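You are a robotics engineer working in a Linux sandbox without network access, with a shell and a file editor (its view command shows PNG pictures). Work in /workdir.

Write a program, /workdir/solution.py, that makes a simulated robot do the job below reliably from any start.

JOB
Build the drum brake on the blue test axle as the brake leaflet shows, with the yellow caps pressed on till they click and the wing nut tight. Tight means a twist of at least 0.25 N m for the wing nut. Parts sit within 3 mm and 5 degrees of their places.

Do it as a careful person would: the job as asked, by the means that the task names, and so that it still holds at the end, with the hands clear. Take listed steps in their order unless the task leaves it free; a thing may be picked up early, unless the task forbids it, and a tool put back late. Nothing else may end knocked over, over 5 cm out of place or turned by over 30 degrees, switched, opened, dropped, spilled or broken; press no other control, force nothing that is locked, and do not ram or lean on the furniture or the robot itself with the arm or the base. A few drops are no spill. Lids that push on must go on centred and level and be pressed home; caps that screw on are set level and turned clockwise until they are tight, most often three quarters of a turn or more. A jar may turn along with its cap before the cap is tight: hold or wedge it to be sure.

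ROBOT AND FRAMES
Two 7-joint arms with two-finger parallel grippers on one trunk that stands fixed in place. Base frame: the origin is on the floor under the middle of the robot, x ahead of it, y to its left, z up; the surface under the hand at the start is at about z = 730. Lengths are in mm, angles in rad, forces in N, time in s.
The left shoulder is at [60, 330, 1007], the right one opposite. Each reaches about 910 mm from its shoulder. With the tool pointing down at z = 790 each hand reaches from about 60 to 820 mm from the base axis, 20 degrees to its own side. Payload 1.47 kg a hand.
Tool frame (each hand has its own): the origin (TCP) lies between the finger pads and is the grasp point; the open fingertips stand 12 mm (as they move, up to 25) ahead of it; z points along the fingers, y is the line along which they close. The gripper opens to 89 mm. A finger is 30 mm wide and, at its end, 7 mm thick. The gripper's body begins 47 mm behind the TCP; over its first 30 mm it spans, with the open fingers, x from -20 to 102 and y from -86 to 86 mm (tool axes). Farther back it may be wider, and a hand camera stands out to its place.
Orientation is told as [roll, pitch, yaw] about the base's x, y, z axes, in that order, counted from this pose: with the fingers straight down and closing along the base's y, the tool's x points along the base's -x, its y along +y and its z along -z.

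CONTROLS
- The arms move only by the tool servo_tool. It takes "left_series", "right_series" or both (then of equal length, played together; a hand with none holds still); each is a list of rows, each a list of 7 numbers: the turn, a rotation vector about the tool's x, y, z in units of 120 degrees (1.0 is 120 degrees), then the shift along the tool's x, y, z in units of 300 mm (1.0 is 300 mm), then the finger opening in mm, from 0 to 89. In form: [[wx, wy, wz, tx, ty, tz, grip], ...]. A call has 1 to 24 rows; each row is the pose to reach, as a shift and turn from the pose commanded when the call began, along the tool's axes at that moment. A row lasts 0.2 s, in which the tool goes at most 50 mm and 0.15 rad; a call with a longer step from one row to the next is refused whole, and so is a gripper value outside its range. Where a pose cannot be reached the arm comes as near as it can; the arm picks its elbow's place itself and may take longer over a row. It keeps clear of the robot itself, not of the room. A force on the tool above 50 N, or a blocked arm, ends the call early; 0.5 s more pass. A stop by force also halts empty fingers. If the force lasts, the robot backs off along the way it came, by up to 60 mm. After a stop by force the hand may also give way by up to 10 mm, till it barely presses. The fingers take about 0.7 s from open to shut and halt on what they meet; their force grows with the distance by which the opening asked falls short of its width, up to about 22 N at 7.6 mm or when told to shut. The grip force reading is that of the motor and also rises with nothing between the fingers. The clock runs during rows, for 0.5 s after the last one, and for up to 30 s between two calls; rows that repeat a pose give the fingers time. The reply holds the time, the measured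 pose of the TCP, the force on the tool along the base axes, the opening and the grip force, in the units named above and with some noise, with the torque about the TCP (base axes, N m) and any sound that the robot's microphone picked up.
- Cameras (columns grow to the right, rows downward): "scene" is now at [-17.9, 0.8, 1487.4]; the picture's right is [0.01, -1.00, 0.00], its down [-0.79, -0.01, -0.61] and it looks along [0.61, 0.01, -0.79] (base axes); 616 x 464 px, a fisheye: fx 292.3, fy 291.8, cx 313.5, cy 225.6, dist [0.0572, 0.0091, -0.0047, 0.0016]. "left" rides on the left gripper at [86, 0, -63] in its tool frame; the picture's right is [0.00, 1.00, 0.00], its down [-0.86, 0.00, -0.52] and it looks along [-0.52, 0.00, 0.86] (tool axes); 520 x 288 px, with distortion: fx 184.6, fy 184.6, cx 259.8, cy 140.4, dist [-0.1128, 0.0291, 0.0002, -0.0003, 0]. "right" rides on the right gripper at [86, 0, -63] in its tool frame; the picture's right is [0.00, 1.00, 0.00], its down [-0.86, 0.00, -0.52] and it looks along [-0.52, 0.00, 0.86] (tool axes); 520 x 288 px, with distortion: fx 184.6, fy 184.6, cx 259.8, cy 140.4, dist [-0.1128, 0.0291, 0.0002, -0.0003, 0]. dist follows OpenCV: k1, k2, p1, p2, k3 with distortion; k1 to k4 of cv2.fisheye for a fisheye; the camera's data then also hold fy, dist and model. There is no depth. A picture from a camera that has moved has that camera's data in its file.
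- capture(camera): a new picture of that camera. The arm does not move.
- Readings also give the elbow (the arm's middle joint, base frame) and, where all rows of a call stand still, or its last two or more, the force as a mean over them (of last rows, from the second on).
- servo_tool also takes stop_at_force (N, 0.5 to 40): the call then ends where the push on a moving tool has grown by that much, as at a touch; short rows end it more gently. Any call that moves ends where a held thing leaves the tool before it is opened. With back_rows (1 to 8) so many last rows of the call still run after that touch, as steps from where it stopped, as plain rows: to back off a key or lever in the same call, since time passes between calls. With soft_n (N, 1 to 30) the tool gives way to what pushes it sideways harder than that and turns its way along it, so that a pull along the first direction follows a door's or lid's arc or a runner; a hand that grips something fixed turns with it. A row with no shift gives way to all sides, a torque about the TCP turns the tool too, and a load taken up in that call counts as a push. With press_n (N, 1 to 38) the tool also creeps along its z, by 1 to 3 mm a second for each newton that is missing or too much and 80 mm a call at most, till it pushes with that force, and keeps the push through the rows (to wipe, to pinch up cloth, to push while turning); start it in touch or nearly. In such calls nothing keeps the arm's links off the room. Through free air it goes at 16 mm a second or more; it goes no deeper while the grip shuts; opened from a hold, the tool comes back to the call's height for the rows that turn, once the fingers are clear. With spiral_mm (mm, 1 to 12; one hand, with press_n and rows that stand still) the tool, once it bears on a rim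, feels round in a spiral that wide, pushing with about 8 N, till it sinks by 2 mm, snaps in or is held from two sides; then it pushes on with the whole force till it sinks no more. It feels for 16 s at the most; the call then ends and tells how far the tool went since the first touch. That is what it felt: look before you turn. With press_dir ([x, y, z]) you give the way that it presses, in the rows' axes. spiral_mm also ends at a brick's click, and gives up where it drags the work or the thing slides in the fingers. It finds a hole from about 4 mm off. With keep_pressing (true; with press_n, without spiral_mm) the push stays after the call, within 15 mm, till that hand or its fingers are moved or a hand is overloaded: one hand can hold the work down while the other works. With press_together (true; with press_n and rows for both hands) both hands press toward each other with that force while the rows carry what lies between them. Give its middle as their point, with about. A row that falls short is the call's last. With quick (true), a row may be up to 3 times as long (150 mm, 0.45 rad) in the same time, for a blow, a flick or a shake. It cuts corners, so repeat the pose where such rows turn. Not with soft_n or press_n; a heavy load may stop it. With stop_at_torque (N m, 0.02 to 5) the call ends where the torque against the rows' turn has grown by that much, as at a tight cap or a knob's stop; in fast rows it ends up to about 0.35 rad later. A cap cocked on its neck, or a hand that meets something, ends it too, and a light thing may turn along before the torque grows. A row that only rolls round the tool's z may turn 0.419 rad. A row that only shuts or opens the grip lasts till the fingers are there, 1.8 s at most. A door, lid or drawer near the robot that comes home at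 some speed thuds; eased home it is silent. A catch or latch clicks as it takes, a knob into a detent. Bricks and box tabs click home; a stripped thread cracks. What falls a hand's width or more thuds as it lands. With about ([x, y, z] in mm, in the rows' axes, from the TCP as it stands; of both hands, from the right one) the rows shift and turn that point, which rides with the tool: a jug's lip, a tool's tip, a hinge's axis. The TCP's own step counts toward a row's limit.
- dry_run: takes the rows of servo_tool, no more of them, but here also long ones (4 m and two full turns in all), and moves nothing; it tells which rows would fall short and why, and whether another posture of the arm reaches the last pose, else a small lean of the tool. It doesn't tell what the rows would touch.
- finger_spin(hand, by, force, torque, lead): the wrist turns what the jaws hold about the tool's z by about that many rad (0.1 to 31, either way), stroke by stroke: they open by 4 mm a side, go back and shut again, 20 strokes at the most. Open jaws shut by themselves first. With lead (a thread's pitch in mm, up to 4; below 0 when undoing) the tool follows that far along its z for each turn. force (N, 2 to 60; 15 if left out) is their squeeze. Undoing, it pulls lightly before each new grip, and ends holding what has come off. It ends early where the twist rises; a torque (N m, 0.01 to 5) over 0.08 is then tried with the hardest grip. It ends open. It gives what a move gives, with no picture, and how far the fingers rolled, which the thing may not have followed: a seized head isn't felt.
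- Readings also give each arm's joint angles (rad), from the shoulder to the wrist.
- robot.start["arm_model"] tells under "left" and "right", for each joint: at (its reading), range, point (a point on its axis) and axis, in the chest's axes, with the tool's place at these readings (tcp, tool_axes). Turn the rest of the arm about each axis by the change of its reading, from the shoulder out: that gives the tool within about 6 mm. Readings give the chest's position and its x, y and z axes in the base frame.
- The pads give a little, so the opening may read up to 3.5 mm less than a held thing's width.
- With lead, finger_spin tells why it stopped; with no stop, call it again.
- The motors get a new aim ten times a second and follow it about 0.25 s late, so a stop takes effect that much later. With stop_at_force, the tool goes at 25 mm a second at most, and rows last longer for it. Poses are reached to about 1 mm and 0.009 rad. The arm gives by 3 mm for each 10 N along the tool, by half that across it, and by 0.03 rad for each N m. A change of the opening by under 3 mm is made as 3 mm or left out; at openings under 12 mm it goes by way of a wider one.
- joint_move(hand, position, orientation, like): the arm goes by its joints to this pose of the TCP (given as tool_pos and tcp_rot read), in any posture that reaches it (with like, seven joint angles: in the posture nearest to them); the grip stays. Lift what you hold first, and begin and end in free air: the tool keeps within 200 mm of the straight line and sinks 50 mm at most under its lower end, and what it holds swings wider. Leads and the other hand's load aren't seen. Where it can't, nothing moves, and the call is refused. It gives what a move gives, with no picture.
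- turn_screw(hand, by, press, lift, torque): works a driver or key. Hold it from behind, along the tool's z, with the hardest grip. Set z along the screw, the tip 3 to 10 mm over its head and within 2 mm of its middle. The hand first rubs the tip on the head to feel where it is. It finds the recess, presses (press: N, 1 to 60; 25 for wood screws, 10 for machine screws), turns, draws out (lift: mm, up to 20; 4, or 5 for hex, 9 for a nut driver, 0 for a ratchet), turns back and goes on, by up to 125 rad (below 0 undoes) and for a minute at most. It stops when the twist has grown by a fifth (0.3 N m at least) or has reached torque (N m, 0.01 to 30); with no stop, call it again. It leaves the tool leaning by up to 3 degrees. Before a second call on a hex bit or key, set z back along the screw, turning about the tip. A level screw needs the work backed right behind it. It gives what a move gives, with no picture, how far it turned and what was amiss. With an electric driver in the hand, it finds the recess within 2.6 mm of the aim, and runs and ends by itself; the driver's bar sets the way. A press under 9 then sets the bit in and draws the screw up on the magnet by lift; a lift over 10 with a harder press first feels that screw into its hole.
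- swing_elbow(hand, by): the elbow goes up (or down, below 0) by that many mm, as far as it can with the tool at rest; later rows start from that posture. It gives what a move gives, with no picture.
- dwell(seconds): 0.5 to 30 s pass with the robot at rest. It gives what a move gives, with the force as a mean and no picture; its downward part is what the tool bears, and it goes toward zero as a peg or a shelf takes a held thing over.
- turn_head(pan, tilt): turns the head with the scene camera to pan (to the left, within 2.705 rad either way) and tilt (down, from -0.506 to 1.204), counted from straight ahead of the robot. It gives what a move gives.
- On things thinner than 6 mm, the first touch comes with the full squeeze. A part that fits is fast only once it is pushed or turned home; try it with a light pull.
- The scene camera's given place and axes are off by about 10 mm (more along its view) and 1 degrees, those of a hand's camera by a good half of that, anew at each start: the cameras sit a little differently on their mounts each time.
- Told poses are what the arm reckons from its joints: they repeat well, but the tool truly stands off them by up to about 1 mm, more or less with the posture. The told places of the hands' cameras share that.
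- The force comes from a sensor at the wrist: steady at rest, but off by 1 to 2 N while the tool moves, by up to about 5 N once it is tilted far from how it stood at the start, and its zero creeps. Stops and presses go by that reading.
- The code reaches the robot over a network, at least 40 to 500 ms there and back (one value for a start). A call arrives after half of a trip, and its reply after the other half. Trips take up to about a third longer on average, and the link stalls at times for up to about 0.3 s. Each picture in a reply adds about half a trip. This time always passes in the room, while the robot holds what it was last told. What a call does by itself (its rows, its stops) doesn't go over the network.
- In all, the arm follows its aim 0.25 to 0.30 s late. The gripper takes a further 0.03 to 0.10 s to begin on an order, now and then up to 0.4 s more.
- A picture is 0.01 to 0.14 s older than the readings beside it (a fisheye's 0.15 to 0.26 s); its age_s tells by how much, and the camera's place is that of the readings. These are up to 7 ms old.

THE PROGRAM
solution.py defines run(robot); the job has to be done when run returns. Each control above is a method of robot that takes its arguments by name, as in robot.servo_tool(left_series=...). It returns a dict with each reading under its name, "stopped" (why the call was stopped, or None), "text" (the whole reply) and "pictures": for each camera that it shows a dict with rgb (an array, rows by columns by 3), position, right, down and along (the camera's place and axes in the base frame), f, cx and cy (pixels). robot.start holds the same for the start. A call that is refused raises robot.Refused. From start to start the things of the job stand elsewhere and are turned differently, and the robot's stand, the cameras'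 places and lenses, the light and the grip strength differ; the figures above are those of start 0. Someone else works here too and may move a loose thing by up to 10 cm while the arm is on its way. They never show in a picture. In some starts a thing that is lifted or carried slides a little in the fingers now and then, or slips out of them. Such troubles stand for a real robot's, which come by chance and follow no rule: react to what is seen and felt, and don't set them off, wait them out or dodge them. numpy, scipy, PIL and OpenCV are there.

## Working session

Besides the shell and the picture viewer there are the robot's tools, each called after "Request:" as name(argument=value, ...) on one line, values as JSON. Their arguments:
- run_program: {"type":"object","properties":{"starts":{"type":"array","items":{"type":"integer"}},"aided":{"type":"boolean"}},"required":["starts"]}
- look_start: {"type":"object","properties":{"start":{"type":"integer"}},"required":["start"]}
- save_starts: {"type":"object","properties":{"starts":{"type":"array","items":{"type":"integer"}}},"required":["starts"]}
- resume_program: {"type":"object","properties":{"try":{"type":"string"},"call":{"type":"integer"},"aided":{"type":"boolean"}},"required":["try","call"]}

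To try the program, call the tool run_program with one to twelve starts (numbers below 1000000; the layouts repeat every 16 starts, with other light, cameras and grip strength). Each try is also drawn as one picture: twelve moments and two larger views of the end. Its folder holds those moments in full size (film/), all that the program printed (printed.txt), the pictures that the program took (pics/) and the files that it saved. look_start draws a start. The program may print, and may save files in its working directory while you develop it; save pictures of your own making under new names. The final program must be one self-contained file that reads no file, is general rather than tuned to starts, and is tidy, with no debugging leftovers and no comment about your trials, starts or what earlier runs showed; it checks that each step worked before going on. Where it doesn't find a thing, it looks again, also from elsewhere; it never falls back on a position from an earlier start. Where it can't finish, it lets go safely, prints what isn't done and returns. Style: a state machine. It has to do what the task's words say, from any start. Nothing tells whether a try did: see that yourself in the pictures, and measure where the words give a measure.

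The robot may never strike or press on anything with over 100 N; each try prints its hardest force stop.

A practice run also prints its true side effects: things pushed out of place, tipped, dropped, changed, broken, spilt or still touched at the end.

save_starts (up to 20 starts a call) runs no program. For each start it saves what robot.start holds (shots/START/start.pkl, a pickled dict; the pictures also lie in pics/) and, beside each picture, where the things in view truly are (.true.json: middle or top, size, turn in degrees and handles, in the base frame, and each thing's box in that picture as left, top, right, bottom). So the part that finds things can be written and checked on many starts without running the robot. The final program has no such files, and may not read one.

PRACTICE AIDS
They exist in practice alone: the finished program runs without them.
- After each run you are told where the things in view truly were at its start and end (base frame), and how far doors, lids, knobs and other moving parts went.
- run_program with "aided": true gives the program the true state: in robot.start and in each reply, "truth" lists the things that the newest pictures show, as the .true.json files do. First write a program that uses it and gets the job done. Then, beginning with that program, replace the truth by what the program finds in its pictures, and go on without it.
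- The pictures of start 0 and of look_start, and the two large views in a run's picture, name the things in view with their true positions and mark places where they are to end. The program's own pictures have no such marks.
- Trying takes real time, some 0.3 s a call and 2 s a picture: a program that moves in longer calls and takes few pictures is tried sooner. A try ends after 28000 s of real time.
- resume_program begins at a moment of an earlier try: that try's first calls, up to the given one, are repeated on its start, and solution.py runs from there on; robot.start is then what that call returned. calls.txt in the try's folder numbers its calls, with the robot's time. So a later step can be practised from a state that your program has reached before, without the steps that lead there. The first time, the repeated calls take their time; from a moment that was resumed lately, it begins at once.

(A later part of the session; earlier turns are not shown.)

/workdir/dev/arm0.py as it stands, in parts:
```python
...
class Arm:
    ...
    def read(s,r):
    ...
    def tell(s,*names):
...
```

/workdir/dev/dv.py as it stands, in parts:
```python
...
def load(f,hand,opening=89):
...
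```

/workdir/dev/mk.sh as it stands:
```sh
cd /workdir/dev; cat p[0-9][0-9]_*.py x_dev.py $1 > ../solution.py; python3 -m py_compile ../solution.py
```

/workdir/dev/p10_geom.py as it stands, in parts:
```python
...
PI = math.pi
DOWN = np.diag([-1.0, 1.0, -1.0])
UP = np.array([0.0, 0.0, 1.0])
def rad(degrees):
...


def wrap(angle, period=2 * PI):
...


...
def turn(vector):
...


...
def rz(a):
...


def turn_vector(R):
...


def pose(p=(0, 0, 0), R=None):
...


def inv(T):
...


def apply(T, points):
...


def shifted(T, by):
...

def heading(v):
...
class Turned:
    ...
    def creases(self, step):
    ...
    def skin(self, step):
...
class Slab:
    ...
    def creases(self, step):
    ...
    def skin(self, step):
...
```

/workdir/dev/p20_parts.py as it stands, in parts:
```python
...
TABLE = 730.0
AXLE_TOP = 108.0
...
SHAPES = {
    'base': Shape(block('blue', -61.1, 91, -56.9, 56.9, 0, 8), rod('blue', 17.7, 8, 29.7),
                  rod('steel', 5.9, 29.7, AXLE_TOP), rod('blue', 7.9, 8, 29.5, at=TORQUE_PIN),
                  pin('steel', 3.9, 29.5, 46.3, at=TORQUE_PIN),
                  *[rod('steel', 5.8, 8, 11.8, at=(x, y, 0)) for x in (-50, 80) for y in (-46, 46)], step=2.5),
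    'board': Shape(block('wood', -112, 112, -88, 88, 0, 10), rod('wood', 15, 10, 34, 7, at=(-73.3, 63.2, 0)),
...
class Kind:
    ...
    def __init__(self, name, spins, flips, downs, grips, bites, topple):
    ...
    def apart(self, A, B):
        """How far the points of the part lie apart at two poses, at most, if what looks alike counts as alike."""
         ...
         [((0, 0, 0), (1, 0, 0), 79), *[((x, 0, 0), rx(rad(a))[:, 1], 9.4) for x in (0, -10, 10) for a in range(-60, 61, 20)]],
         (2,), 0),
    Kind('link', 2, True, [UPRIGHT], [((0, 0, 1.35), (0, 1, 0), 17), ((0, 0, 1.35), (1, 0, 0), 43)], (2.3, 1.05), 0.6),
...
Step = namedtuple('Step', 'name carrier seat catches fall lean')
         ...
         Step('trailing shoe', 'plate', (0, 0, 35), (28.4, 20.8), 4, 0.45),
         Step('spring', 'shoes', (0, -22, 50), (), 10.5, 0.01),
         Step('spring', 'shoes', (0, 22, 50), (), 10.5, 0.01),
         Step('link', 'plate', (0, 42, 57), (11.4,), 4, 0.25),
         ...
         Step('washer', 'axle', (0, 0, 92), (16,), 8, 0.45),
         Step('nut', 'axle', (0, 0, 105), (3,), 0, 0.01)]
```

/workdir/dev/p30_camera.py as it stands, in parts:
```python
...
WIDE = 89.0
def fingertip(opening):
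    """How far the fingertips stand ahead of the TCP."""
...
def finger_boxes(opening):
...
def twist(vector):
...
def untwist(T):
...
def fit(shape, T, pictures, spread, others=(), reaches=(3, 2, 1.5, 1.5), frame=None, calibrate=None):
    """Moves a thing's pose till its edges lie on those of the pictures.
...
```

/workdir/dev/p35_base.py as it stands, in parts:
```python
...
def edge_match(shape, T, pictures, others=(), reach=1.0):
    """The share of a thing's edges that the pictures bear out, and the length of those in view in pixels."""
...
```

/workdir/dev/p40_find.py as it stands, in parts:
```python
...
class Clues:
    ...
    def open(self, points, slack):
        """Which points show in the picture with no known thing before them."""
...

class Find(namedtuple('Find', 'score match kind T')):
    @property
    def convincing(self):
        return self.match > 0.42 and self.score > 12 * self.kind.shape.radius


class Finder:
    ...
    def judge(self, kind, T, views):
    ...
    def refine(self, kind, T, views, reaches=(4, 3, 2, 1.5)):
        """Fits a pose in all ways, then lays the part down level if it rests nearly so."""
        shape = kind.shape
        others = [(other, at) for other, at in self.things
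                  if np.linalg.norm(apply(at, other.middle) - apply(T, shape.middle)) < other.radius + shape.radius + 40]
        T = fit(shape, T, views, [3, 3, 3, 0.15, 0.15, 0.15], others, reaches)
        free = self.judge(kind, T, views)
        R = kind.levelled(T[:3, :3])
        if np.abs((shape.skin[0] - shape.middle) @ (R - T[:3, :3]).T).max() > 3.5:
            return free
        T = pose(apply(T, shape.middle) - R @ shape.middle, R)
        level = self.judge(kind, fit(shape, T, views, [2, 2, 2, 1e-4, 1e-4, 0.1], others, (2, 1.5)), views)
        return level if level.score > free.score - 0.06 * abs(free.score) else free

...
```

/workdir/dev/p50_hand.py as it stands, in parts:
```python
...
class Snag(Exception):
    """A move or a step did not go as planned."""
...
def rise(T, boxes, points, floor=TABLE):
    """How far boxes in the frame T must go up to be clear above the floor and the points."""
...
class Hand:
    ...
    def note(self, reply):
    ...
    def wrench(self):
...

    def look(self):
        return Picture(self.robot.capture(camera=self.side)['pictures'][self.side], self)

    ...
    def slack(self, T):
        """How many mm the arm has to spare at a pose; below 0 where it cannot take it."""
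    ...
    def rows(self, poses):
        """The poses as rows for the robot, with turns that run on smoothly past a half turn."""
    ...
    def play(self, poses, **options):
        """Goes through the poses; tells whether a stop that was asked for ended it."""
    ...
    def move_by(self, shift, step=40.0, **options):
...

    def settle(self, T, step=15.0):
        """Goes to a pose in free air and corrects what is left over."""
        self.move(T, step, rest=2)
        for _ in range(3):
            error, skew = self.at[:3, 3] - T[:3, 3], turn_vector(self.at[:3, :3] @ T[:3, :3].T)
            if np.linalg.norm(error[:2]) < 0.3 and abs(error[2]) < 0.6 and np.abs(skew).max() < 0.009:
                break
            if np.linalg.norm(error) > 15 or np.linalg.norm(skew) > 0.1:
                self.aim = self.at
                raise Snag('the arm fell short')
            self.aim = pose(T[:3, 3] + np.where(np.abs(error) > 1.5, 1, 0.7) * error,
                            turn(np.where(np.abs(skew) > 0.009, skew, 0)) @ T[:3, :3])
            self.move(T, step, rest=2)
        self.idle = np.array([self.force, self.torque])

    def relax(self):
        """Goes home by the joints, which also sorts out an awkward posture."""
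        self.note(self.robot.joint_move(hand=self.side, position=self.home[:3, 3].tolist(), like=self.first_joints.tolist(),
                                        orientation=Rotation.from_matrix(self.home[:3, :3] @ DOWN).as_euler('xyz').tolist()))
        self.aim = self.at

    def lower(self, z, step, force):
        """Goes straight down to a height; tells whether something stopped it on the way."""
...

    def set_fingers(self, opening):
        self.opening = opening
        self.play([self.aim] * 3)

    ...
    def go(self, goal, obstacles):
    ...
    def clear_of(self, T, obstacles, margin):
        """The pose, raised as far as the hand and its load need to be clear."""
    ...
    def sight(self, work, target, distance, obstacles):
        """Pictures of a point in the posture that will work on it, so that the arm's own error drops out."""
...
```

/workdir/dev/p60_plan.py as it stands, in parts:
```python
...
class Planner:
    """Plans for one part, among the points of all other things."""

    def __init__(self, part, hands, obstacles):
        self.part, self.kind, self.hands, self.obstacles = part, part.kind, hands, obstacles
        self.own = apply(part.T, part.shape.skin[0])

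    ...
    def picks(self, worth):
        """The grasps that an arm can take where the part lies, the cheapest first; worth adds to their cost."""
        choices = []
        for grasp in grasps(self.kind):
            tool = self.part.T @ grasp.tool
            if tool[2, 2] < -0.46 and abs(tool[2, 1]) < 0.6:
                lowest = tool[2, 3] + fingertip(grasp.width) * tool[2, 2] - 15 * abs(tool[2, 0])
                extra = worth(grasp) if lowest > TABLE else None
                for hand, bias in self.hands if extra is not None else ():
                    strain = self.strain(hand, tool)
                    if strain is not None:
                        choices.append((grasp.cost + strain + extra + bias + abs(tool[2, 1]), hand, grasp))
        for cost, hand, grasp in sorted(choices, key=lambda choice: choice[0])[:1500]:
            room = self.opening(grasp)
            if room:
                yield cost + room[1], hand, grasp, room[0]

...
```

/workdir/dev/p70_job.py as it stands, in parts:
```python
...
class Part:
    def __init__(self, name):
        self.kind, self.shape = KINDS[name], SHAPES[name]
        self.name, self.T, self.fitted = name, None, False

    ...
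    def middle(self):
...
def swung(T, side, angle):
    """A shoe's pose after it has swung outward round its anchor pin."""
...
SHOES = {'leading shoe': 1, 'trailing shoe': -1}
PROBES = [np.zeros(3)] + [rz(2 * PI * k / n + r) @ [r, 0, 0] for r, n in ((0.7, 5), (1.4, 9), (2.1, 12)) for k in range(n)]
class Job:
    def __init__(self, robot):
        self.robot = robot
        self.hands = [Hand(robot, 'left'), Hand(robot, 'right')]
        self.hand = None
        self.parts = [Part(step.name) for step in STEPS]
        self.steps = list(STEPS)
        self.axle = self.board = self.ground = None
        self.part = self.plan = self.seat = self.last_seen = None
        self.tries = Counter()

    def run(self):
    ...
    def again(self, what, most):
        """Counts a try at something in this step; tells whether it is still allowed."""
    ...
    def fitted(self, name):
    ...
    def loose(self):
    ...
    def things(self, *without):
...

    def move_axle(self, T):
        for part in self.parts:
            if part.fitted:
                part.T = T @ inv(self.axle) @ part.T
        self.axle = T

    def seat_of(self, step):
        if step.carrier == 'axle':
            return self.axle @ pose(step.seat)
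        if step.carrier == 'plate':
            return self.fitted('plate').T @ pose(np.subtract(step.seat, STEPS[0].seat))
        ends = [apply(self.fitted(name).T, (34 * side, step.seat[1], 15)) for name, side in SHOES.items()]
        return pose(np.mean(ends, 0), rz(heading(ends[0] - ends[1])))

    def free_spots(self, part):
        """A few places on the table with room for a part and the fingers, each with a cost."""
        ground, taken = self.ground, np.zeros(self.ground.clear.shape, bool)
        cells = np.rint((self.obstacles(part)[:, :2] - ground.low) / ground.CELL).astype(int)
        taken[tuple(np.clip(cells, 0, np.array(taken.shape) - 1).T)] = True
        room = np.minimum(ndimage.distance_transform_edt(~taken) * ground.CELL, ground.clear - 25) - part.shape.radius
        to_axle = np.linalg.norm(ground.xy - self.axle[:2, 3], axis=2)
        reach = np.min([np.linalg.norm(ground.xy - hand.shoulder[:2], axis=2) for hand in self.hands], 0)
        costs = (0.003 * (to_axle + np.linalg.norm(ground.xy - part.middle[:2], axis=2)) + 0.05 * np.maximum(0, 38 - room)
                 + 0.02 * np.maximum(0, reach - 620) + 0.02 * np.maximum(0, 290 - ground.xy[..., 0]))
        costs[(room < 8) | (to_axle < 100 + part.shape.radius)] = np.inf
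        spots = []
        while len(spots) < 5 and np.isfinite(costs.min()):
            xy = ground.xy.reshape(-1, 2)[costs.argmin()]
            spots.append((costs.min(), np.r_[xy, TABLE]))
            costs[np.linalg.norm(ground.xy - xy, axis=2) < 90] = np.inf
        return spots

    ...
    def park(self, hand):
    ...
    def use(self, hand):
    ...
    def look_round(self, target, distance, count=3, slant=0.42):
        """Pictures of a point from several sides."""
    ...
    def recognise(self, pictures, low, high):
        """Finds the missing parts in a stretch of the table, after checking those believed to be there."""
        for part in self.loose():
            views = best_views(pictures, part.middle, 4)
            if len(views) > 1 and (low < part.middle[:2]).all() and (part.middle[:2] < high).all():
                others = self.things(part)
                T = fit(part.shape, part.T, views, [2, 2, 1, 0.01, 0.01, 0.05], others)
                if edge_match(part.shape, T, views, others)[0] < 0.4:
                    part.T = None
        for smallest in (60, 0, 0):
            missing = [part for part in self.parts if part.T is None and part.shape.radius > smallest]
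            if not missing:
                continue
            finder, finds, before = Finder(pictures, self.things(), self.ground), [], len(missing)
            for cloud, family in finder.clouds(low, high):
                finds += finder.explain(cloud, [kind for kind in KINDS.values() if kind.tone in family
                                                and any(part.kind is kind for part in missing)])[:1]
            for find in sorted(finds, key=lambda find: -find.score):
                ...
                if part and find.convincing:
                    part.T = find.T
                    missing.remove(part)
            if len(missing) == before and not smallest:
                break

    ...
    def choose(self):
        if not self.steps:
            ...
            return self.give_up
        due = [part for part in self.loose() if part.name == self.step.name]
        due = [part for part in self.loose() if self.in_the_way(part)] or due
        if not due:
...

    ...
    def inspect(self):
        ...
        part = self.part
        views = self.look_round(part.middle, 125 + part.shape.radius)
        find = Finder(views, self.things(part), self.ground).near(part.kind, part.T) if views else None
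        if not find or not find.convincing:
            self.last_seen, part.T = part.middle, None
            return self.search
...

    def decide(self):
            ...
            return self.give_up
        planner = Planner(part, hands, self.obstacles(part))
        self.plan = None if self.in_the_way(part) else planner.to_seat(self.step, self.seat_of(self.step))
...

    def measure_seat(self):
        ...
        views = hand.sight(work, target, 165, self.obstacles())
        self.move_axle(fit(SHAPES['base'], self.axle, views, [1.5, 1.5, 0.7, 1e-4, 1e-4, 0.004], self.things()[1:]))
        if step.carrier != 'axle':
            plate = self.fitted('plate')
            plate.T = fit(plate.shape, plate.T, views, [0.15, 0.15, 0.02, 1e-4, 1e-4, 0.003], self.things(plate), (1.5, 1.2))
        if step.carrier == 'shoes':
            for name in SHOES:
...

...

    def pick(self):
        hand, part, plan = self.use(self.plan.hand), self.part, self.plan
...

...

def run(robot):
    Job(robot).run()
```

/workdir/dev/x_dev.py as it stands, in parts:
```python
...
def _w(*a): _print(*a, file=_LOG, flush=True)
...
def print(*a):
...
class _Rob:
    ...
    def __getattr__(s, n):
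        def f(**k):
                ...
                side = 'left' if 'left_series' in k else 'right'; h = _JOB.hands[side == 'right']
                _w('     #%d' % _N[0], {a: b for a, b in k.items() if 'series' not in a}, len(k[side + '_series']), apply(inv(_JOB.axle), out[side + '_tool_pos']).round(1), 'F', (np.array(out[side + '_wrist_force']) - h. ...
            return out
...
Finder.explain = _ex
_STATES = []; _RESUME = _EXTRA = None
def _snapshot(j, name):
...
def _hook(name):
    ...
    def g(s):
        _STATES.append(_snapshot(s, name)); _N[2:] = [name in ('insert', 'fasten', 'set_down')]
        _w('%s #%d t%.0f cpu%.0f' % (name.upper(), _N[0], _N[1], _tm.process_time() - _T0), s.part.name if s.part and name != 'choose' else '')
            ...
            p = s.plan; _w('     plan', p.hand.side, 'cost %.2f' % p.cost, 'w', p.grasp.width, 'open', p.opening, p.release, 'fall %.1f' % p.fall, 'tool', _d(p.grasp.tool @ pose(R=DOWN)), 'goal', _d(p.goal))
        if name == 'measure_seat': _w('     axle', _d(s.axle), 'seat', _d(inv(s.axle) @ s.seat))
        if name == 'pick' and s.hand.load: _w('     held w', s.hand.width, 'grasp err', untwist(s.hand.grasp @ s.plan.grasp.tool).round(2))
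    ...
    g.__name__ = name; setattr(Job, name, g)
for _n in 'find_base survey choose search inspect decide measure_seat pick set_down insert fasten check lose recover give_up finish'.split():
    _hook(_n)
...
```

```bash
cd /workdir/dev
python3 - <<'E'
import re
def sub(f,a,b,n=1):
    s=open(f).read(); assert a in s,(f,a); open(f,'w').write(s.replace(a,b,n))
def between(f,a,b,new):
    s=open(f).read(); i=s.index(a); j=s.index(b,i); open(f,'w').write(s[:i]+new+s[j:])
open('ed.py','w').write('''def sub(f,a,b,n=1):
    s=open(f).read(); assert a in s,(f,a); open(f,'w').write(s.replace(a,b,n))
def between(f,a,b,new):
    s=open(f).read(); i=s.index(a); j=s.index(b,i) if b else len(s); open(f,'w').write(s[:i]+new+s[j:])
''')
sub('p20_parts.py',"""         (2,), 0),""","""         (3.6,), 0),""")
sub('p20_parts.py',"Step('spring', 'shoes', (0, -22, 50), (), 10.5, 0.01)","Step('spring', 'shoes', (0, -22, 50), (), 12, 0.01)")
sub('p20_parts.py',"Step('spring', 'shoes', (0, 22, 50), (), 10.5, 0.01)","Step('spring', 'shoes', (0, 22, 50), (), 12, 0.01)")
sub('p20_parts.py',"Step('nut', 'axle', (0, 0, 105), (3,), 0, 0.01)]","Step('nut', 'axle', (0, 0, 94.5), (13.5,), 0, 0.01)]\nTHREAD, PITCH = 10.5, 1.8")
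# support
sub('p40_find.py','''class Find(namedtuple''','''def grounded(shape, T, things):
    """The pose of a part that rests close to a level face, put right down on it."""
    points = apply(T, np.vstack([shape.skin[0], shape.creases[0]]))
    bottom = points[:, 2].min()
    feet, levels = points[points[:, 2] < bottom + 0.4, :2], [TABLE] * (bottom < TABLE + 3.5)
    for other, at in things:
        faces = apply(at, other.skin[0][other.skin[1] @ at[2, :3] > 0.999])
        faces = faces[(np.abs(faces[:, 2] - bottom) < 3.5) & (np.linalg.norm(faces[:, :2] - feet.mean(0), axis=1) < shape.radius)]
        levels += list(faces[np.linalg.norm(faces[:, None, :2] - feet, axis=2).min(1) < 2.5, 2])
    return shifted(T, UP * (np.median(levels) - bottom)) if levels else T


class Find(namedtuple''')
sub('p40_find.py','''        T = pose(apply(T, shape.middle) - R @ shape.middle, R)
        level = self.judge(kind, fit(shape, T, views, [2, 2, 2, 1e-4, 1e-4, 0.1], others, (2, 1.5)), views)
''','''        T = fit(shape, pose(apply(T, shape.middle) - R @ shape.middle, R), views, [2, 2, 2, 1e-4, 1e-4, 0.1], others, (2, 1.5))
        level = self.judge(kind, T, views)
''')
between('p50_hand.py','    def settle(self','    def relax','''    def settle(self, T, step=15.0, within=0.6):
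        """Goes to a pose in free air and corrects what is left over."""
        self.move(T, step, rest=1)
        for _ in range(3):
            error, skew = self.at[:3, 3] - T[:3, 3], turn_vector(self.at[:3, :3] @ T[:3, :3].T)
            if np.linalg.norm(error * [1, 1, 0.5]) < within and np.abs(skew).max() < 0.012:
                break
            if np.linalg.norm(error) > 15 or np.linalg.norm(skew) > 0.1:
                self.aim = self.at
                raise Snag('the arm fell short')
            self.aim = pose(T[:3, 3] + np.where(np.abs(error) > 1.5, 1, 0.7) * error,
                            turn(np.where(np.abs(skew) > 0.009, skew, 0)) @ T[:3, :3])
            self.move(T, step, rest=1)
        self.idle = np.array([self.force, self.torque])

''')
sub('p50_hand.py','''    def set_fingers(self, opening):''','''    def bear_down(self, force, rows, **options):
        """Presses straight down with a force, for the time of so many rows."""
        self.play([self.aim] * rows, press_n=force, press_dir=(-self.aim[2, :3]).tolist(), **options)
        self.aim = self.at

    def set_fingers(self, opening):''')
# planner: shunned grasps
sub('p60_plan.py','''    def __init__(self, part, hands, obstacles):
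        self.part, self.kind, self.hands, self.obstacles = part, part.kind, hands, obstacles
''','''    def __init__(self, part, hands, obstacles, failed):
        self.part, self.kind, self.hands, self.obstacles, self.failed = part, part.kind, hands, obstacles, failed
''')
sub('p60_plan.py','''                        choices.append((grasp.cost + strain + extra + bias + abs(tool[2, 1]), hand, grasp))''',
'''                        doubt = sum(0.4 * np.allclose(plan.grasp.tool[:3, :3], grasp.tool[:3, :3], atol=0.1) + 0.15
                                    for plan in self.failed if plan.hand is hand)
                        choices.append((grasp.cost + strain + extra + bias + doubt + abs(tool[2, 1]), hand, grasp))''')
f='p70_job.py'
sub(f,'''        self.part = self.plan = self.seat = self.last_seen = None
        self.tries = Counter()
''','''        self.part = self.plan = self.seat = self.origin = self.last_seen = None
        self.tries, self.failed = Counter(), []
''')
sub(f,"self.name, self.T, self.fitted = name, None, False","self.name, self.T, self.fitted, self.fast = name, None, False, False")
sub(f,"Planner(part, hands, self.obstacles(part))","Planner(part, hands, self.obstacles(part), self.failed)")
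sub(f,'''        part.T = find.T
        return self.decide
''','''        part.T = find.T
        return self.check if self.is_seated(part) else self.decide
''')
sub(f,'''    def free_spots(self, part):''','''    def is_seated(self, part):
        """Whether a part lies where the present step wants it, as nearly as pictures can tell."""
        if part.name != self.step.name or part.name in ('cap', 'nut') and not part.fast:
            return False
        seat = self.seat_of(self.step)
        if part.name == 'nut':
            seat = pose(seat[:3, 3], rz(heading(part.T[:, 0])))
        height = np.clip((apply(seat, part.shape.middle) - part.middle)[2], -1.5, 1.5)
        skew = min(np.linalg.norm(turn_vector((seat[:3, :3] @ twin).T @ part.T[:3, :3])) for twin in part.kind.twins)
        return part.kind.apart(shifted(part.T, height * UP), seat) < 3.2 + 2 * (part.name in SHOES) and (part.name != 'cam' or skew < rad(4.5))

    def free_spots(self, part):''')
sub(f,'''        due = [part for part in self.loose() if part.name == self.step.name]
''','''        if self.step.name == 'spring' and not self.tries['shoes']:
            return self.close_shoes
        due = [part for part in self.loose() if part.name == self.step.name]
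''')
between(f,'    def pick(self):',None if False else 'def run(robot)','''    def close_shoes(self):
        """Pinches the toes of the shoes against the cam, so that their posts stand as far apart as a spring's eyes."""
        plate = self.fitted('plate')
        tools = [plate.T @ pose([0, -54, 14 + fingertip(76)], rz(yaw) @ DOWN) for yaw in (PI / 2, -PI / 2)]
        hand, tool = max(((hand, tool) for hand in self.hands for tool in tools),
                         key=lambda choice: min(40, choice[0].slack(choice[1])) + 10 * (choice[0] is self.hand))
        self.use(hand).opening = WIDE
        hand.go(hand.clear_of(tool, self.obstacles(), 15), self.obstacles())
        hand.settle(hand.aim)
        self.tries['shoes'] += 1
        if hand.lower(tool[2, 3], 4.5, 6):
            raise Snag('the fingers met something')
        hand.set_fingers(72)
        print('check pinch', hand.width, hand.push)
        hand.set_fingers(WIDE)
        hand.move(hand.clear_of(hand.aim, self.obstacles(), 15), 20.0)
        return self.choose

    def pick(self):
        hand, part, plan = self.use(self.plan.hand), self.part, self.plan
        hand.opening = WIDE
        views = hand.sight(part.T @ plan.grasp.tool, part.middle, 125 + 0.6 * part.shape.radius, self.obstacles())
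        others, give = self.things(part), 1e-4 if abs(part.T[2, 2]) > 0.9999 else 0.03
        T = fit(part.shape, grounded(part.shape, part.T, others), views, [2, 2, 0.15, give, give, 0.04], others,
                (4, 3, 2, 1.5, 1.2, 1.2))
        if edge_match(part.shape, T, views, others)[0] < 0.4 or part.kind.apart(T, part.T) > 6:
            return self.choose
        part.T = self.origin = T
        tool, hand.opening = T @ plan.grasp.tool, plan.opening
        hand.go(hand.clear_of(tool, self.obstacles(), 15), self.obstacles())
        hand.settle(hand.aim, within=1.5)
        if hand.lower(tool[2, 3] + 6, 4.5, 6):
            raise Snag('the fingers met something')
        hand.settle(shifted(tool, 6 * UP))
        skim = rise(tool, finger_boxes(plan.opening), self.obstacles(part)) > -2 and part.name in ('link', 'washer')
        if hand.lower(tool[2, 3] - 1.5 * skim, 1.5, 4) and hand.at[2, 3] > tool[2, 3] + 1.2:
            raise Snag('the fingers met something')
        grasp = inv(hand.at) @ T
        hand.set_fingers(0)
        if not -3.8 < hand.width - plan.grasp.width < 2.5:
            raise Snag(f'the fingers stopped at {hand.width} mm')
        if part.name in ('cam', 'link', *SHOES):
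            grasp = pose(apply(grasp, plan.grasp.centre), plan.grasp.tool[:3, :3].T) @ pose(-plan.grasp.centre)
        hand.load, hand.load_width = part, hand.width
        hand.grasp = shifted(grasp, [0, -apply(grasp, plan.grasp.centre)[1], 0])
        part.T, part.fast = None, False
        if plan.goal is not None:
            return self.set_down
        x, y, z = apply(inv(self.axle), T[:3, 3])
        return self.fasten if part.name == 'nut' and math.hypot(x, y) < 3 and z < AXLE_TOP - 4 else self.insert

    def carry(self, T):
        """Brings the held part to above a pose; gives the tool's pose for it."""
        hand, obstacles = self.hand, self.obstacles()
        hand.go(hand.clear_of(T @ inv(hand.grasp), obstacles, 9), obstacles)
        self.review_grasp()
        return T @ inv(hand.grasp)

    def review_grasp(self):
        """Looks whether the held part has slid or turned in the fingers, and takes that into account."""
        hand = self.hand
        kind, views, others = hand.load.kind, [hand.look()], self.things()
        held = hand.at @ hand.grasp
        frame = pose(apply(held, self.plan.grasp.centre), hand.at[:3, :3])
        spin = 0.1 if kind.name in ('plate', 'drum', *SHOES) else 0.01
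        moves = [np.zeros(6), *np.diag([4, 0, 4, 0, 0.2, 0])[[0, 2, 4]], *np.diag([-4, 0, 8, 0, -0.2, 0])[[0, 2, 4]]]
        moves += [np.r_[0, 0, 0, 0, 0, a] for a in (-0.3, -0.15, 0.15, 0.3) if kind.name in ('plate', 'drum')]
        fits = [fit(kind.shape, start @ inv(frame) @ held, views, [2, 0.3, 2, 0.01, 0.1, spin], others, (4, 3, 2, 1.5, 1.2, 1.2), start)
                for move in moves for start in [frame @ twist(move)]]
        matches = np.array([edge_match(kind.shape, T, views, others) for T in fits])
        best = (matches[:, 0] * matches[:, 1] / (matches[:, 1] + 20) + 0.08 * (np.arange(len(fits)) == 0)).argmax()
        change = untwist(inv(frame) @ fits[best] @ inv(held) @ frame)
        print('check held', kind.name, np.round(edge_match(kind.shape, held, views, others), 2), best, matches[:, 0], change.round(3))
        if np.linalg.norm(change[:3]) < 2.2 and abs(change[4]) * kind.shape.radius < 2.2 or matches[best].prod() < 40:
            change[:5] = 0
        hand.grasp = inv(hand.at) @ frame @ twist(change) @ inv(frame) @ held

    def let_go(self, opening):
        hand, part = self.hand, self.hand.load
        part.T, hand.load = hand.at @ hand.grasp, None
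        hand.set_fingers(opening)
        hand.move_by(4 * UP, 4.0)
        hand.move(hand.clear_of(hand.aim, self.obstacles(), 15), 20.0)

    def put(self, goal, fall, opening):
        hand = self.hand
        tool = self.carry(goal)
        hand.settle(pose([*tool[:2, 3], hand.aim[2, 3]], tool[:3, :3]), within=1.5)
        if hand.lower(tool[2, 3] + fall + 4, 4.0, 5) or hand.lower(tool[2, 3] + fall - 2.5, 1.0, 3.5):
            hand.move_by(0.6 * UP)
        self.let_go(opening)

    def set_down(self):
        self.put(self.plan.goal, self.plan.fall, self.plan.release)
        return self.inspect if self.part.name == self.step.name else self.choose

    def insert(self):
        hand, step, plan, part = self.hand, self.step, self.plan, self.part
        seat, side = self.seat @ plan.twin, SHOES.get(part.name)
        entry = self.carry(swung(seat, side, 0.025) if side else seat)
        tool = seat @ inv(hand.grasp)
        if step.catches:
            self.thread(entry, step.catches[0])
        else:
            hand.settle(shifted(tool, (plan.fall + 4) * UP))
            hand.settle(shifted(tool, (plan.fall + 0.3) * UP), within=0.45)
        for catch in step.catches[1:]:
            self.slide(tool[2, 3] + catch + 2.5, 4.0)
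            self.slide(tool[2, 3] + catch - 4, 1.0)
        if side:
            hand.move(hand.aim @ inv(entry) @ tool, 1.0, rest=1)
        if part.name == 'nut':
            return self.fasten
        if part.name == 'cap':
            return self.press
        if step.catches:
            self.slide(tool[2, 3] + plan.fall + 2.5, 4.0)
            if hand.lower(tool[2, 3] + (plan.fall if plan.fall > 0.5 else -1.5), 1.0, 5):
                hand.move_by(0.7 * UP)
        self.let_go(plan.release)
        part.T = seat
        return self.inspect

    def thread(self, tool, catch):
        """Gets the held part onto its pin, feeling round for it if it lands on top."""
        hand, top = self.hand, tool[2, 3] + catch
        if hand.aim[2, 3] > top + 20:
            hand.move(pose([*tool[:2, 3], hand.aim[2, 3]], tool[:3, :3]))
            if hand.lower(top + 4, 4.5, 6):
                raise Snag('the part met something')
        for offset in PROBES:
            hand.settle(shifted(tool, offset + (catch + 2.5) * UP))
            if hand.lower(top - 4.5, 0.9, 3.5) and hand.at[2, 3] > top - 2 and self.step.carrier == 'axle':
                hand.bear_down(8, 3, spiral_mm=4)
            if hand.at[2, 3] < top - 2:
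                return
            hand.move_by(3 * UP)
        raise Snag('the part does not go on')

    def slide(self, z, step):
        """Lowers the part along its pin, giving way to what pushes it sideways."""
        hand = self.hand
        for _ in range(4):
            if not hand.lower(z, step, 7) or hand.at[2, 3] < z + 0.7:
                return
            hand.move_by(2 * UP + np.clip(0.2 * hand.push * [1, 1, 0], -0.8, 0.8))
        raise Snag('the part sticks')

    def press(self):
        """Presses the cap on till it clicks, or holds against a light pull."""
        hand, part = self.hand, self.part
        hand.heard, centred = '', hand.at
        for force in (16, 22, 28):
            hand.bear_down(force, 12)
            if hand.heard:
                break
        hand.move(pose([*centred[:2, 3], hand.at[2, 3] + 1.5], centred[:3, :3]), rest=1)
        part.fast = bool(hand.heard) or hand.move_by(5 * UP, 0.7, stop_at_force=3)
        self.let_go(self.plan.release)
        part.T, part.fast = self.seat, part.fast or bool(hand.heard)
        return self.inspect

    def fasten(self):
        """Runs the wing nut down in half turns till it is tight."""
        hand, part = self.hand, self.part
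        start, lowest = hand.at, (self.seat @ self.plan.twin @ inv(hand.grasp))[2, 3]
        part.T, hand.load = start @ hand.grasp, None

        def at(angle, turned):
            return shifted(start @ pose(R=rz(angle)), UP * max(lowest - start[2, 3], -PITCH * turned / (2 * PI)))

        def advance(to, step, **options):
            way = np.linspace(0, to - angle, math.ceil((to - angle) / step) + 1)[1:]
            stopped = hand.play([at(angle + a, turned + a) for a in way] + [at(to, turned + to - angle)], **options)
            moved = wrap(heading((inv(at(angle, turned)) @ hand.aim)[:, 0]) - PI / 2) + PI / 2
            return stopped, angle + moved, turned + moved

        angle = turned = 0.0
        while not part.fast and turned < 2 * PI * (THREAD / PITCH + 4):
            if angle > PI - 0.05:
                hand.set_fingers(60)
                hand.play([at(angle - PI * k / 9, turned) for k in range(1, 10)])
                angle -= PI
                hand.settle(at(angle, turned))
                hand.set_fingers(0)
                if not 18 < hand.width < 30:
                    raise Snag('the nut is not between the fingers')
            stiff, angle, turned = advance(PI, rad(15), stop_at_torque=0.13)
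            for _ in range(12 * stiff):
                _, angle, turned = advance(angle + rad(5), rad(2.6))
                part.fast = hand.wrench[2] > 0.45 and hand.steady_wrench()[2] > 0.4
                if part.fast:
                    break
        part.T = hand.at @ hand.grasp
        hand.set_fingers(60)
        hand.move(hand.clear_of(hand.aim, self.obstacles(), 20), 20.0)
        return self.inspect

    def check(self):
        """Books a part that was seen to sit in its place, and goes on to the next step."""
        part = self.part
        print(f'check {part.name}', untwist(inv(self.seat_of(self.step)) @ part.T).round(2))
        part.T, part.fitted = self.seat_of(self.step), True
        print(f'{part.name} fitted')
        self.steps.pop(0)
        self.tries.clear()
        self.failed.clear()
        for hand in self.hands:
            hand.refused.clear()
        return self.choose

    def lose(self):
        hand = self.hand
        print(f'the {hand.load.name} slipped out')
        self.last_seen, hand.load = hand.at[:3, 3], None
        hand.move_by(UP * max(10, TABLE + 150 - hand.aim[2, 3]), 20.0)
        return self.search

    def recover(self):
        """Backs off after a snag, and puts back what the hand holds."""
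        hand = self.hand
        if not self.again('snag', 12) or self.ground is None:
            return self.give_up
        self.failed += filter(None, [self.plan])
        if hand.load:
            hand.move(hand.clear_of(hand.aim, self.obstacles(), 9), 8.0)
            self.put(self.origin, 0, self.plan.opening)
        else:
            hand.set_fingers(min(WIDE, max(hand.opening, hand.width + 8)))
            hand.move(hand.clear_of(shifted(hand.aim, 10 * UP), self.obstacles(), 15), 15.0)
        return self.choose

    def give_up(self):
        print('not done:', ', '.join(step.name for step in self.steps))
        if self.hand and self.hand.load:
            self.hand.lower(TABLE + 20, 4.0, 4)
            self.let_go(self.plan.opening)
        return self.finish

    def finish(self):
        for hand in self.hands:
            self.park(hand)


''')
sub(f,'''        views = self.look_round(part.middle, 125 + part.shape.radius)
        find =''','''        views = self.look_round(part.middle, 125 + part.shape.radius)
        if views and np.linalg.norm(part.middle[:2] - self.axle[:2, 3]) < 70:
            self.measure_axle(views)
        find =''')
sub(f,'''        self.move_axle(fit(SHAPES['base'], self.axle, views, [1.5, 1.5, 0.7, 1e-4, 1e-4, 0.004], self.things()[1:]))
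        if step.carrier != 'axle':
            plate = self.fitted('plate')
            plate.T = fit(plate.shape, plate.T, views, [0.15, 0.15, 0.02, 1e-4, 1e-4, 0.003], self.things(plate), (1.5, 1.2))
''','''        self.measure_axle(views)
        if step.carrier != 'axle':
            plate = self.fitted('plate')
            plate.T = fit(plate.shape, plate.T, views, [0.2, 0.2, 0.02, 1e-4, 1e-4, 0.005], self.things(plate), (2, 1.5, 1.2))
''')
between(f,'    def move_axle','    def seat_of','''    def measure_axle(self, views):
        T = fit(SHAPES['base'], self.axle, views, [1.5, 1.5, 0.5, 1e-4, 1e-4, 0.004], self.things()[1:])
        for part in self.parts:
            if part.fitted:
                part.T = T @ inv(self.axle) @ part.T
        self.axle = T

''')
sub('p50_hand.py','''    def look(self):''','''    def steady_wrench(self):
        readings = []
        for _ in range(3):
            self.note(self.robot.dwell(seconds=0.5))
            readings.append(self.wrench)
        return np.mean(readings, 0)

    def look(self):''')
s=open('x_dev.py').read()
s=s.replace("'find_base survey choose search inspect decide measure_seat pick set_down insert fasten check lose recover give_up finish'.split()","'find_base survey choose search inspect decide measure_seat close_shoes pick set_down insert press fasten check lose recover give_up finish'.split()")
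s=s.replace("name in ('insert', 'fasten', 'set_down')","name in ('insert', 'fasten', 'set_down', 'press', 'close_shoes')")
s=s.replace("        if name == 'measure_seat': _w(","        if name == 'measure_seat' and _SKEW: s.seat = _SKEW(s)\n        if name == 'measure_seat' and s.step.carrier == 'shoes': _w('     posts', [apply(inv(s.axle) @ s.fitted(n).T, (34 * k, s.step.seat[1], 0))[:2] for n, k in SHOES.items()])\n        if name == 'measure_seat': _w(")
s=s.replace("_RESUME = _EXTRA = None","_RESUME = _EXTRA = _SKEW = None")
s=s.replace("(out['stopped'] or '')[:40], out.get('heard') or '')","(out['stopped'] or '')[:40], out.get('heard') or '', out['text'][:400] if 'spiral_mm' in k else '')")
open('x_dev.py','w').write(s)
E
cat > tr.sh <<'E'
# tr.sh RUN [from-pattern]: compact trace
f=$(ls -d /workdir/runs/$1* | head -1)/trace.txt
grep -v "^     pic\|^CHOOSE\|^DECIDE\|^MEASURE\|^     axle" $f | sed 's/stopped in row/STOP/; s/(left hand): //; s/(right hand): //; s/stop_at_//; s/  */ /g; s/\[ /[/g; s/PRINT //' | cut -c1-${W:-170}
E
cat > e2.py <<'E'
def _SKEW(j):
    return shifted(j.seat, [1.1, -1.0, 0]) if j.step.name not in ('spring',) else j.seat
E
grep -n "^CHOOSE" ../runs/025_start96/trace.txt | head -8; python3 res.py 025 366 choose e2.py
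```

```text
1:CHOOSE #103 t0 cpu0 
43:CHOOSE #172 t226 cpu7 
84:CHOOSE #233 t306 cpu12 
127:CHOOSE #302 t406 cpu19 
167:CHOOSE #368 t504 cpu24 
186:CHOOSE #406 t557 cpu29 
205:CHOOSE #448 t614 cpu34 
240:CHOOSE #506 t692 cpu42 
choose 302 10
```

```bash
cd /workdir/dev; sed -n 366,370p ../runs/025_start96/calls.txt; python3 res.py 025 368 choose e2.py
```

```text
366 500.6 s dry_run
367 503.9 s servo_tool
368 504.1 s capture
369 506.9 s dry_run
370 511.4 s servo_tool
choose 368 9
```

Request:
resume_program(try="025_start96", call=368)

```text
start 96: the program ran to its end; ended at 554 s after 36 calls; force stops 0; side effects: none; picture: runs/026_start96/film.png
truly, at the start (base frame, mm): backing plate middle [354.0, 282.0, 749.0], turned 97.0 degrees; brake cam middle [375.0, 116.0, 752.0], turned 75.0 degrees; leading shoe middle [314.0, -53.0, 741.0], turned -180.0 degrees; trailing shoe middle [334.0, -175.0, 741.0], turned -5.0 degrees; return spring middle [528.0, 171.0, 735.0], turned 45.0 degrees; return spring middle [452.0, -276.0, 745.0], turned -153.0 degrees; link plate middle [523.0, -154.0, 749.0], turned -91.0 degrees; axle sleeve middle [590.0, 21.0, 744.0], turned 95.0 degrees; brake drum middle [564.0, 301.0, 756.0], turned -96.0 degrees; axle washer middle [524.0, -91.0, 749.0], turned -91.0 degrees; pin cap middle [674.0, -294.0, 736.0], turned -129.0 degrees; pin cap middle [376.0, -319.0, 736.0], turned 67.0 degrees; wing nut middle [596.0, -311.0, 744.0], turned 92.0 degrees; brake leaflet middle [769.0, -9.0, 863.0], turned -86.0 degrees; brake parts board middle [523.0, -179.0, 747.0], turned -91.0 degrees
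truly, at the end (base frame, mm): backing plate middle [461.0, 39.0, 779.0], turned -90.0 degrees; brake cam middle [419.0, 50.0, 767.0], turned 91.0 degrees; leading shoe middle [462.0, 21.0, 776.0], turned -90.0 degrees; trailing shoe middle [462.0, 78.0, 776.0], turned -89.0 degrees; return spring middle [528.0, 171.0, 735.0], turned 45.0 degrees; return spring middle [452.0, -276.0, 745.0], turned -153.0 degrees; axle sleeve middle [590.0, 21.0, 744.0], turned 95.0 degrees; brake drum middle [564.0, 301.0, 756.0], turned -96.0 degrees; axle washer middle [524.0, -91.0, 749.0], turned -91.0 degrees; pin cap middle [674.0, -294.0, 736.0], turned -129.0 degrees; pin cap middle [376.0, -319.0, 736.0], turned 67.0 degrees; wing nut middle [596.0, -311.0, 744.0], turned 92.0 degrees; brake leaflet middle [769.0, -9.0, 863.0], turned -86.0 degrees; red tape gun middle [443.0, 492.0, 759.0], turned 5.0 degrees; brake parts board middle [523.0, -179.0, 747.0], turned -91.0 degrees
truly, parts that move: brown carton right bottom flap turns from 90 (shut) to 0 (open) degrees: -0 at the start, -0 to -0 on the way, -0 at the end; brown carton right wall turns from 90 (shut) to 0 (open) degrees: 2 at the start, 2 to 2 on the way, 2 at the end; brown carton back bottom flap turns from 90 (shut) to 0 (open) degrees: 0 at the start, 0 to 0 on the way, 0 at the end; brown carton back wall turns from 90 (shut) to 0 (open) degrees: 178 at the start, 178 to 178 on the way, 178 at the end; brown carton right top flap turns from 90 (shut) to 0 (open) degrees: -0 at the start, -0 to -0 on the way, -0 at the end
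Traceback (most recent call last):
  File "solution.py", line 2160, in run
    try: j.run()
         ~~~~~^^
  File "solution.py", line 1568, in run
    state = state()
  File "solution.py", line 2136, in g
    out = f(s)
  File "solution.py", line 1866, in pick
    T = fit(part.shape, grounded(part.shape, part.T, others), views, [2, 2, 0.15, give, give, 0.04], others,
                        ~~~~~~~~^^^^^^^^^^^^^^^^^^^^^^^^^^^^
  File "solution.py", line 961, in grounded
    feet, levels = points[points[:, 2] < bottom + 0.4, :2], [TABLE] * (bottom < TABLE + 3.5)
                                                            ~~~~~~~~^~~~~~~~~~~~~~~~~~~~~~~~
TypeError: can't multiply sequence by non-int of type 'numpy.bool'

left 9 cpu 8
```

```bash
cd /workdir/dev; sh tr.sh 026 | grep -v "{} 2 \|{} 1 " | awk '/FASTEN/{f=1} /INSPECT|CHECK/{f=0} {if(!f || n++%6==0 || /STOP/) print}' | head -150
```

```text
CLOSE_SHOES #368 t0 cpu0 trailing shoe
 #370 {} 22 [-0.3 -54.2 83.8] F [-0.2 -0.1 0.2] M [10. -30. -20.] w 88.9 
 #372 {'force': 6} 7 [0.1 -54.2 60.8] F [-0.1 0.1 -0.1] M [-20. -10. 20.] w 88.9 
 #373 {} 3 [0.1 -54.7 61.1] F [-2. 0.3 1. ] M [0. 30. 20.] w 72.5 
 check pinch 72.5 [-2. 0.3 1. ]
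 #374 {} 3 [-0. -54.7 61.1] F [0.1 0. 0. ] M [0. 10. 20.] w 88.9 
INSPECT #375 t517 cpu0 spring
 near spring score 2810 match 0.78 moved 2.2 [527.7 171. 735.3][0. 0. 45.1]
 plan left cost 1.71 w 79 open 89.0 89.0 fall 10.5 tool [0. 0. 12.3][0. 0. 90.] goal None
 posts [array([33.01, -21.64]), array([-33.04, -21.69])]
PICK #394 t540 cpu8 spring
Traceback (most recent call last):
 File "solution.py", line 2160, in run
 try: j.run()
 ~~~~~^^
 File "solution.py", line 1568, in run
 state = state()
 File "solution.py", line 2136, in g
 out = f(s)
 File "solution.py", line 1866, in pick
 T = fit(part.shape, grounded(part.shape, part.T, others), views, [2, 2, 0.15, give, give, 0.04], others,
 ~~~~~~~~^^^^^^^^^^^^^^^^^^^^^^^^^^^^
 File "solution.py", line 961, in grounded
 feet, levels = points[points[:, 2] < bottom + 0.4, :2], [TABLE] * (bottom < TABLE + 3.5)
 ~~~~~~~~^~~~~~~~~~~~~~~~~~~~~~~~
TypeError: can't multiply sequence by non-int of type 'numpy.bool'
```

```bash
cd /workdir/dev; sed -i 's/\[TABLE\] \* (bottom < TABLE + 3.5)/[TABLE] if bottom < TABLE + 3.5 else []/' p40_find.py; python3 res.py 025 368 choose e2.py
```

```text
choose 368 9
```

Request:
resume_program(try="025_start96", call=368)

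```text
start 96: the program ran to its end; ended at 2726 s after 1511 calls; force stops 0; side effects: none; picture: runs/027_start96/film.png
truly, at the start (base frame, mm): backing plate middle [354.0, 282.0, 749.0], turned 97.0 degrees; brake cam middle [375.0, 116.0, 752.0], turned 75.0 degrees; leading shoe middle [314.0, -53.0, 741.0], turned -180.0 degrees; trailing shoe middle [334.0, -175.0, 741.0], turned -5.0 degrees; return spring middle [528.0, 171.0, 735.0], turned 45.0 degrees; return spring middle [452.0, -276.0, 745.0], turned -153.0 degrees; link plate middle [523.0, -154.0, 749.0], turned -91.0 degrees; axle sleeve middle [590.0, 21.0, 744.0], turned 95.0 degrees; brake drum middle [564.0, 301.0, 756.0], turned -96.0 degrees; axle washer middle [524.0, -91.0, 749.0], turned -91.0 degrees; pin cap middle [674.0, -294.0, 736.0], turned -129.0 degrees; pin cap middle [376.0, -319.0, 736.0], turned 67.0 degrees; wing nut middle [596.0, -311.0, 744.0], turned 92.0 degrees; brake leaflet middle [769.0, -9.0, 863.0], turned -86.0 degrees; brake parts board middle [523.0, -179.0, 747.0], turned -91.0 degrees
truly, at the end (base frame, mm): backing plate middle [460.0, 39.0, 779.0], turned -90.0 degrees; brake cam middle [418.0, 50.0, 767.0], turned 90.0 degrees; leading shoe middle [461.0, 22.0, 776.0], turned -90.0 degrees; trailing shoe middle [461.0, 79.0, 776.0], turned -90.0 degrees; return spring middle [438.0, 50.0, 780.0], turned 90.0 degrees; return spring middle [482.0, 50.0, 780.0], turned -90.0 degrees; link plate middle [502.0, 50.0, 788.0], turned -90.0 degrees; brake drum middle [460.0, 50.0, 796.0], turned -162.0 degrees; axle washer middle [461.0, 50.0, 823.0], turned -89.0 degrees; pin cap middle [502.0, 63.0, 796.0], turned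 -84.0 degrees; pin cap middle [502.0, 37.0, 796.0], turned 112.0 degrees; wing nut middle [460.0, 50.0, 837.0], turned -155.0 degrees; red tape gun middle [443.0, 492.0, 759.0], turned 5.0 degrees; brown carton back bottom flap middle [331.0, 720.0, 741.0], turned to 0.0 degrees (shut 90.0, open 0.0); brown carton back wall middle [420.0, 720.0, 741.0], turned to 178.0 degrees (shut 90.0, open 0.0); brake parts board middle [523.0, -179.0, 747.0], turned -91.0 degrees
truly, parts that move: brown carton back bottom flap turns from 90 (shut) to 0 (open) degrees: 0 at the start, 0 to 0 on the way, 0 at the end; brown carton back wall turns from 90 (shut) to 0 (open) degrees: 178 at the start, 178 to 178 on the way, 178 at the end; brown carton right top flap turns from 90 (shut) to 0 (open) degrees: -0 at the start, -0 to -0 on the way, -0 at the end; brown carton back top flap turns from 90 (shut) to 0 (open) degrees: 0 at the start, 0 to 0 on the way, 0 at the end; brown carton right wall turns from 90 (shut) to 0 (open) degrees: 2 at the start, 2 to 2 on the way, 2 at the end; brown carton right bottom flap turns from 90 (shut) to 0 (open) degrees: -0 at the start, -0 to -0 on the way, -0 at the end
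insert: stopped in row 3 (left hand): it sank and bears again, or is held from two sides; the commanded pose is now the measured one
insert: stopped in row 3 (left hand): it sank and bears again, or is held from two sides; the commanded pose is now the measured one
insert: stopped in row 3 (left hand): it sank and bears again, or is held from two sides; the commanded pose is now the measured one
insert: stopped in row 3 (left hand): it sank and bears again, or is held from two sides; the commanded pose is now the measured one
insert: stopped in row 3 (left hand): it sank and bears again, or is held from two sides; the commanded pose is now the measured one
insert: stopped in row 3 (right hand): it sank and bears again, or is held from two sides; the commanded pose is now the measured one
insert: stopped in row 3 (right hand): it sank and bears again, or is held from two sides; the commanded pose is now the measured one
insert: stopped in row 3 (left hand): it sank and bears again, or is held from two sides; the commanded pose is now the measured one
insert: stopped in row 3 (right hand): it sank and bears again, or is held from two sides; the commanded pose is now the measured one
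insert: stopped in row 3 (left hand): it sank and bears again, or is held from two sides; the commanded pose is now the measured one
insert: stopped in row 3 (right hand): it sank and bears again, or is held from two sides; the commanded pose is now the measured one
insert: stopped in row 3 (left hand): it sank and bears again, or is held from two sides; the commanded pose is now the measured one
insert: stopped in row 3 (right hand): it sank and bears again, or is held from two sides; the commanded pose is now the measured one
insert: stopped in row 3 (left hand): it sank and bears again, or is held from two sides; the commanded pose is now the measured one
left 0 cpu 149
```

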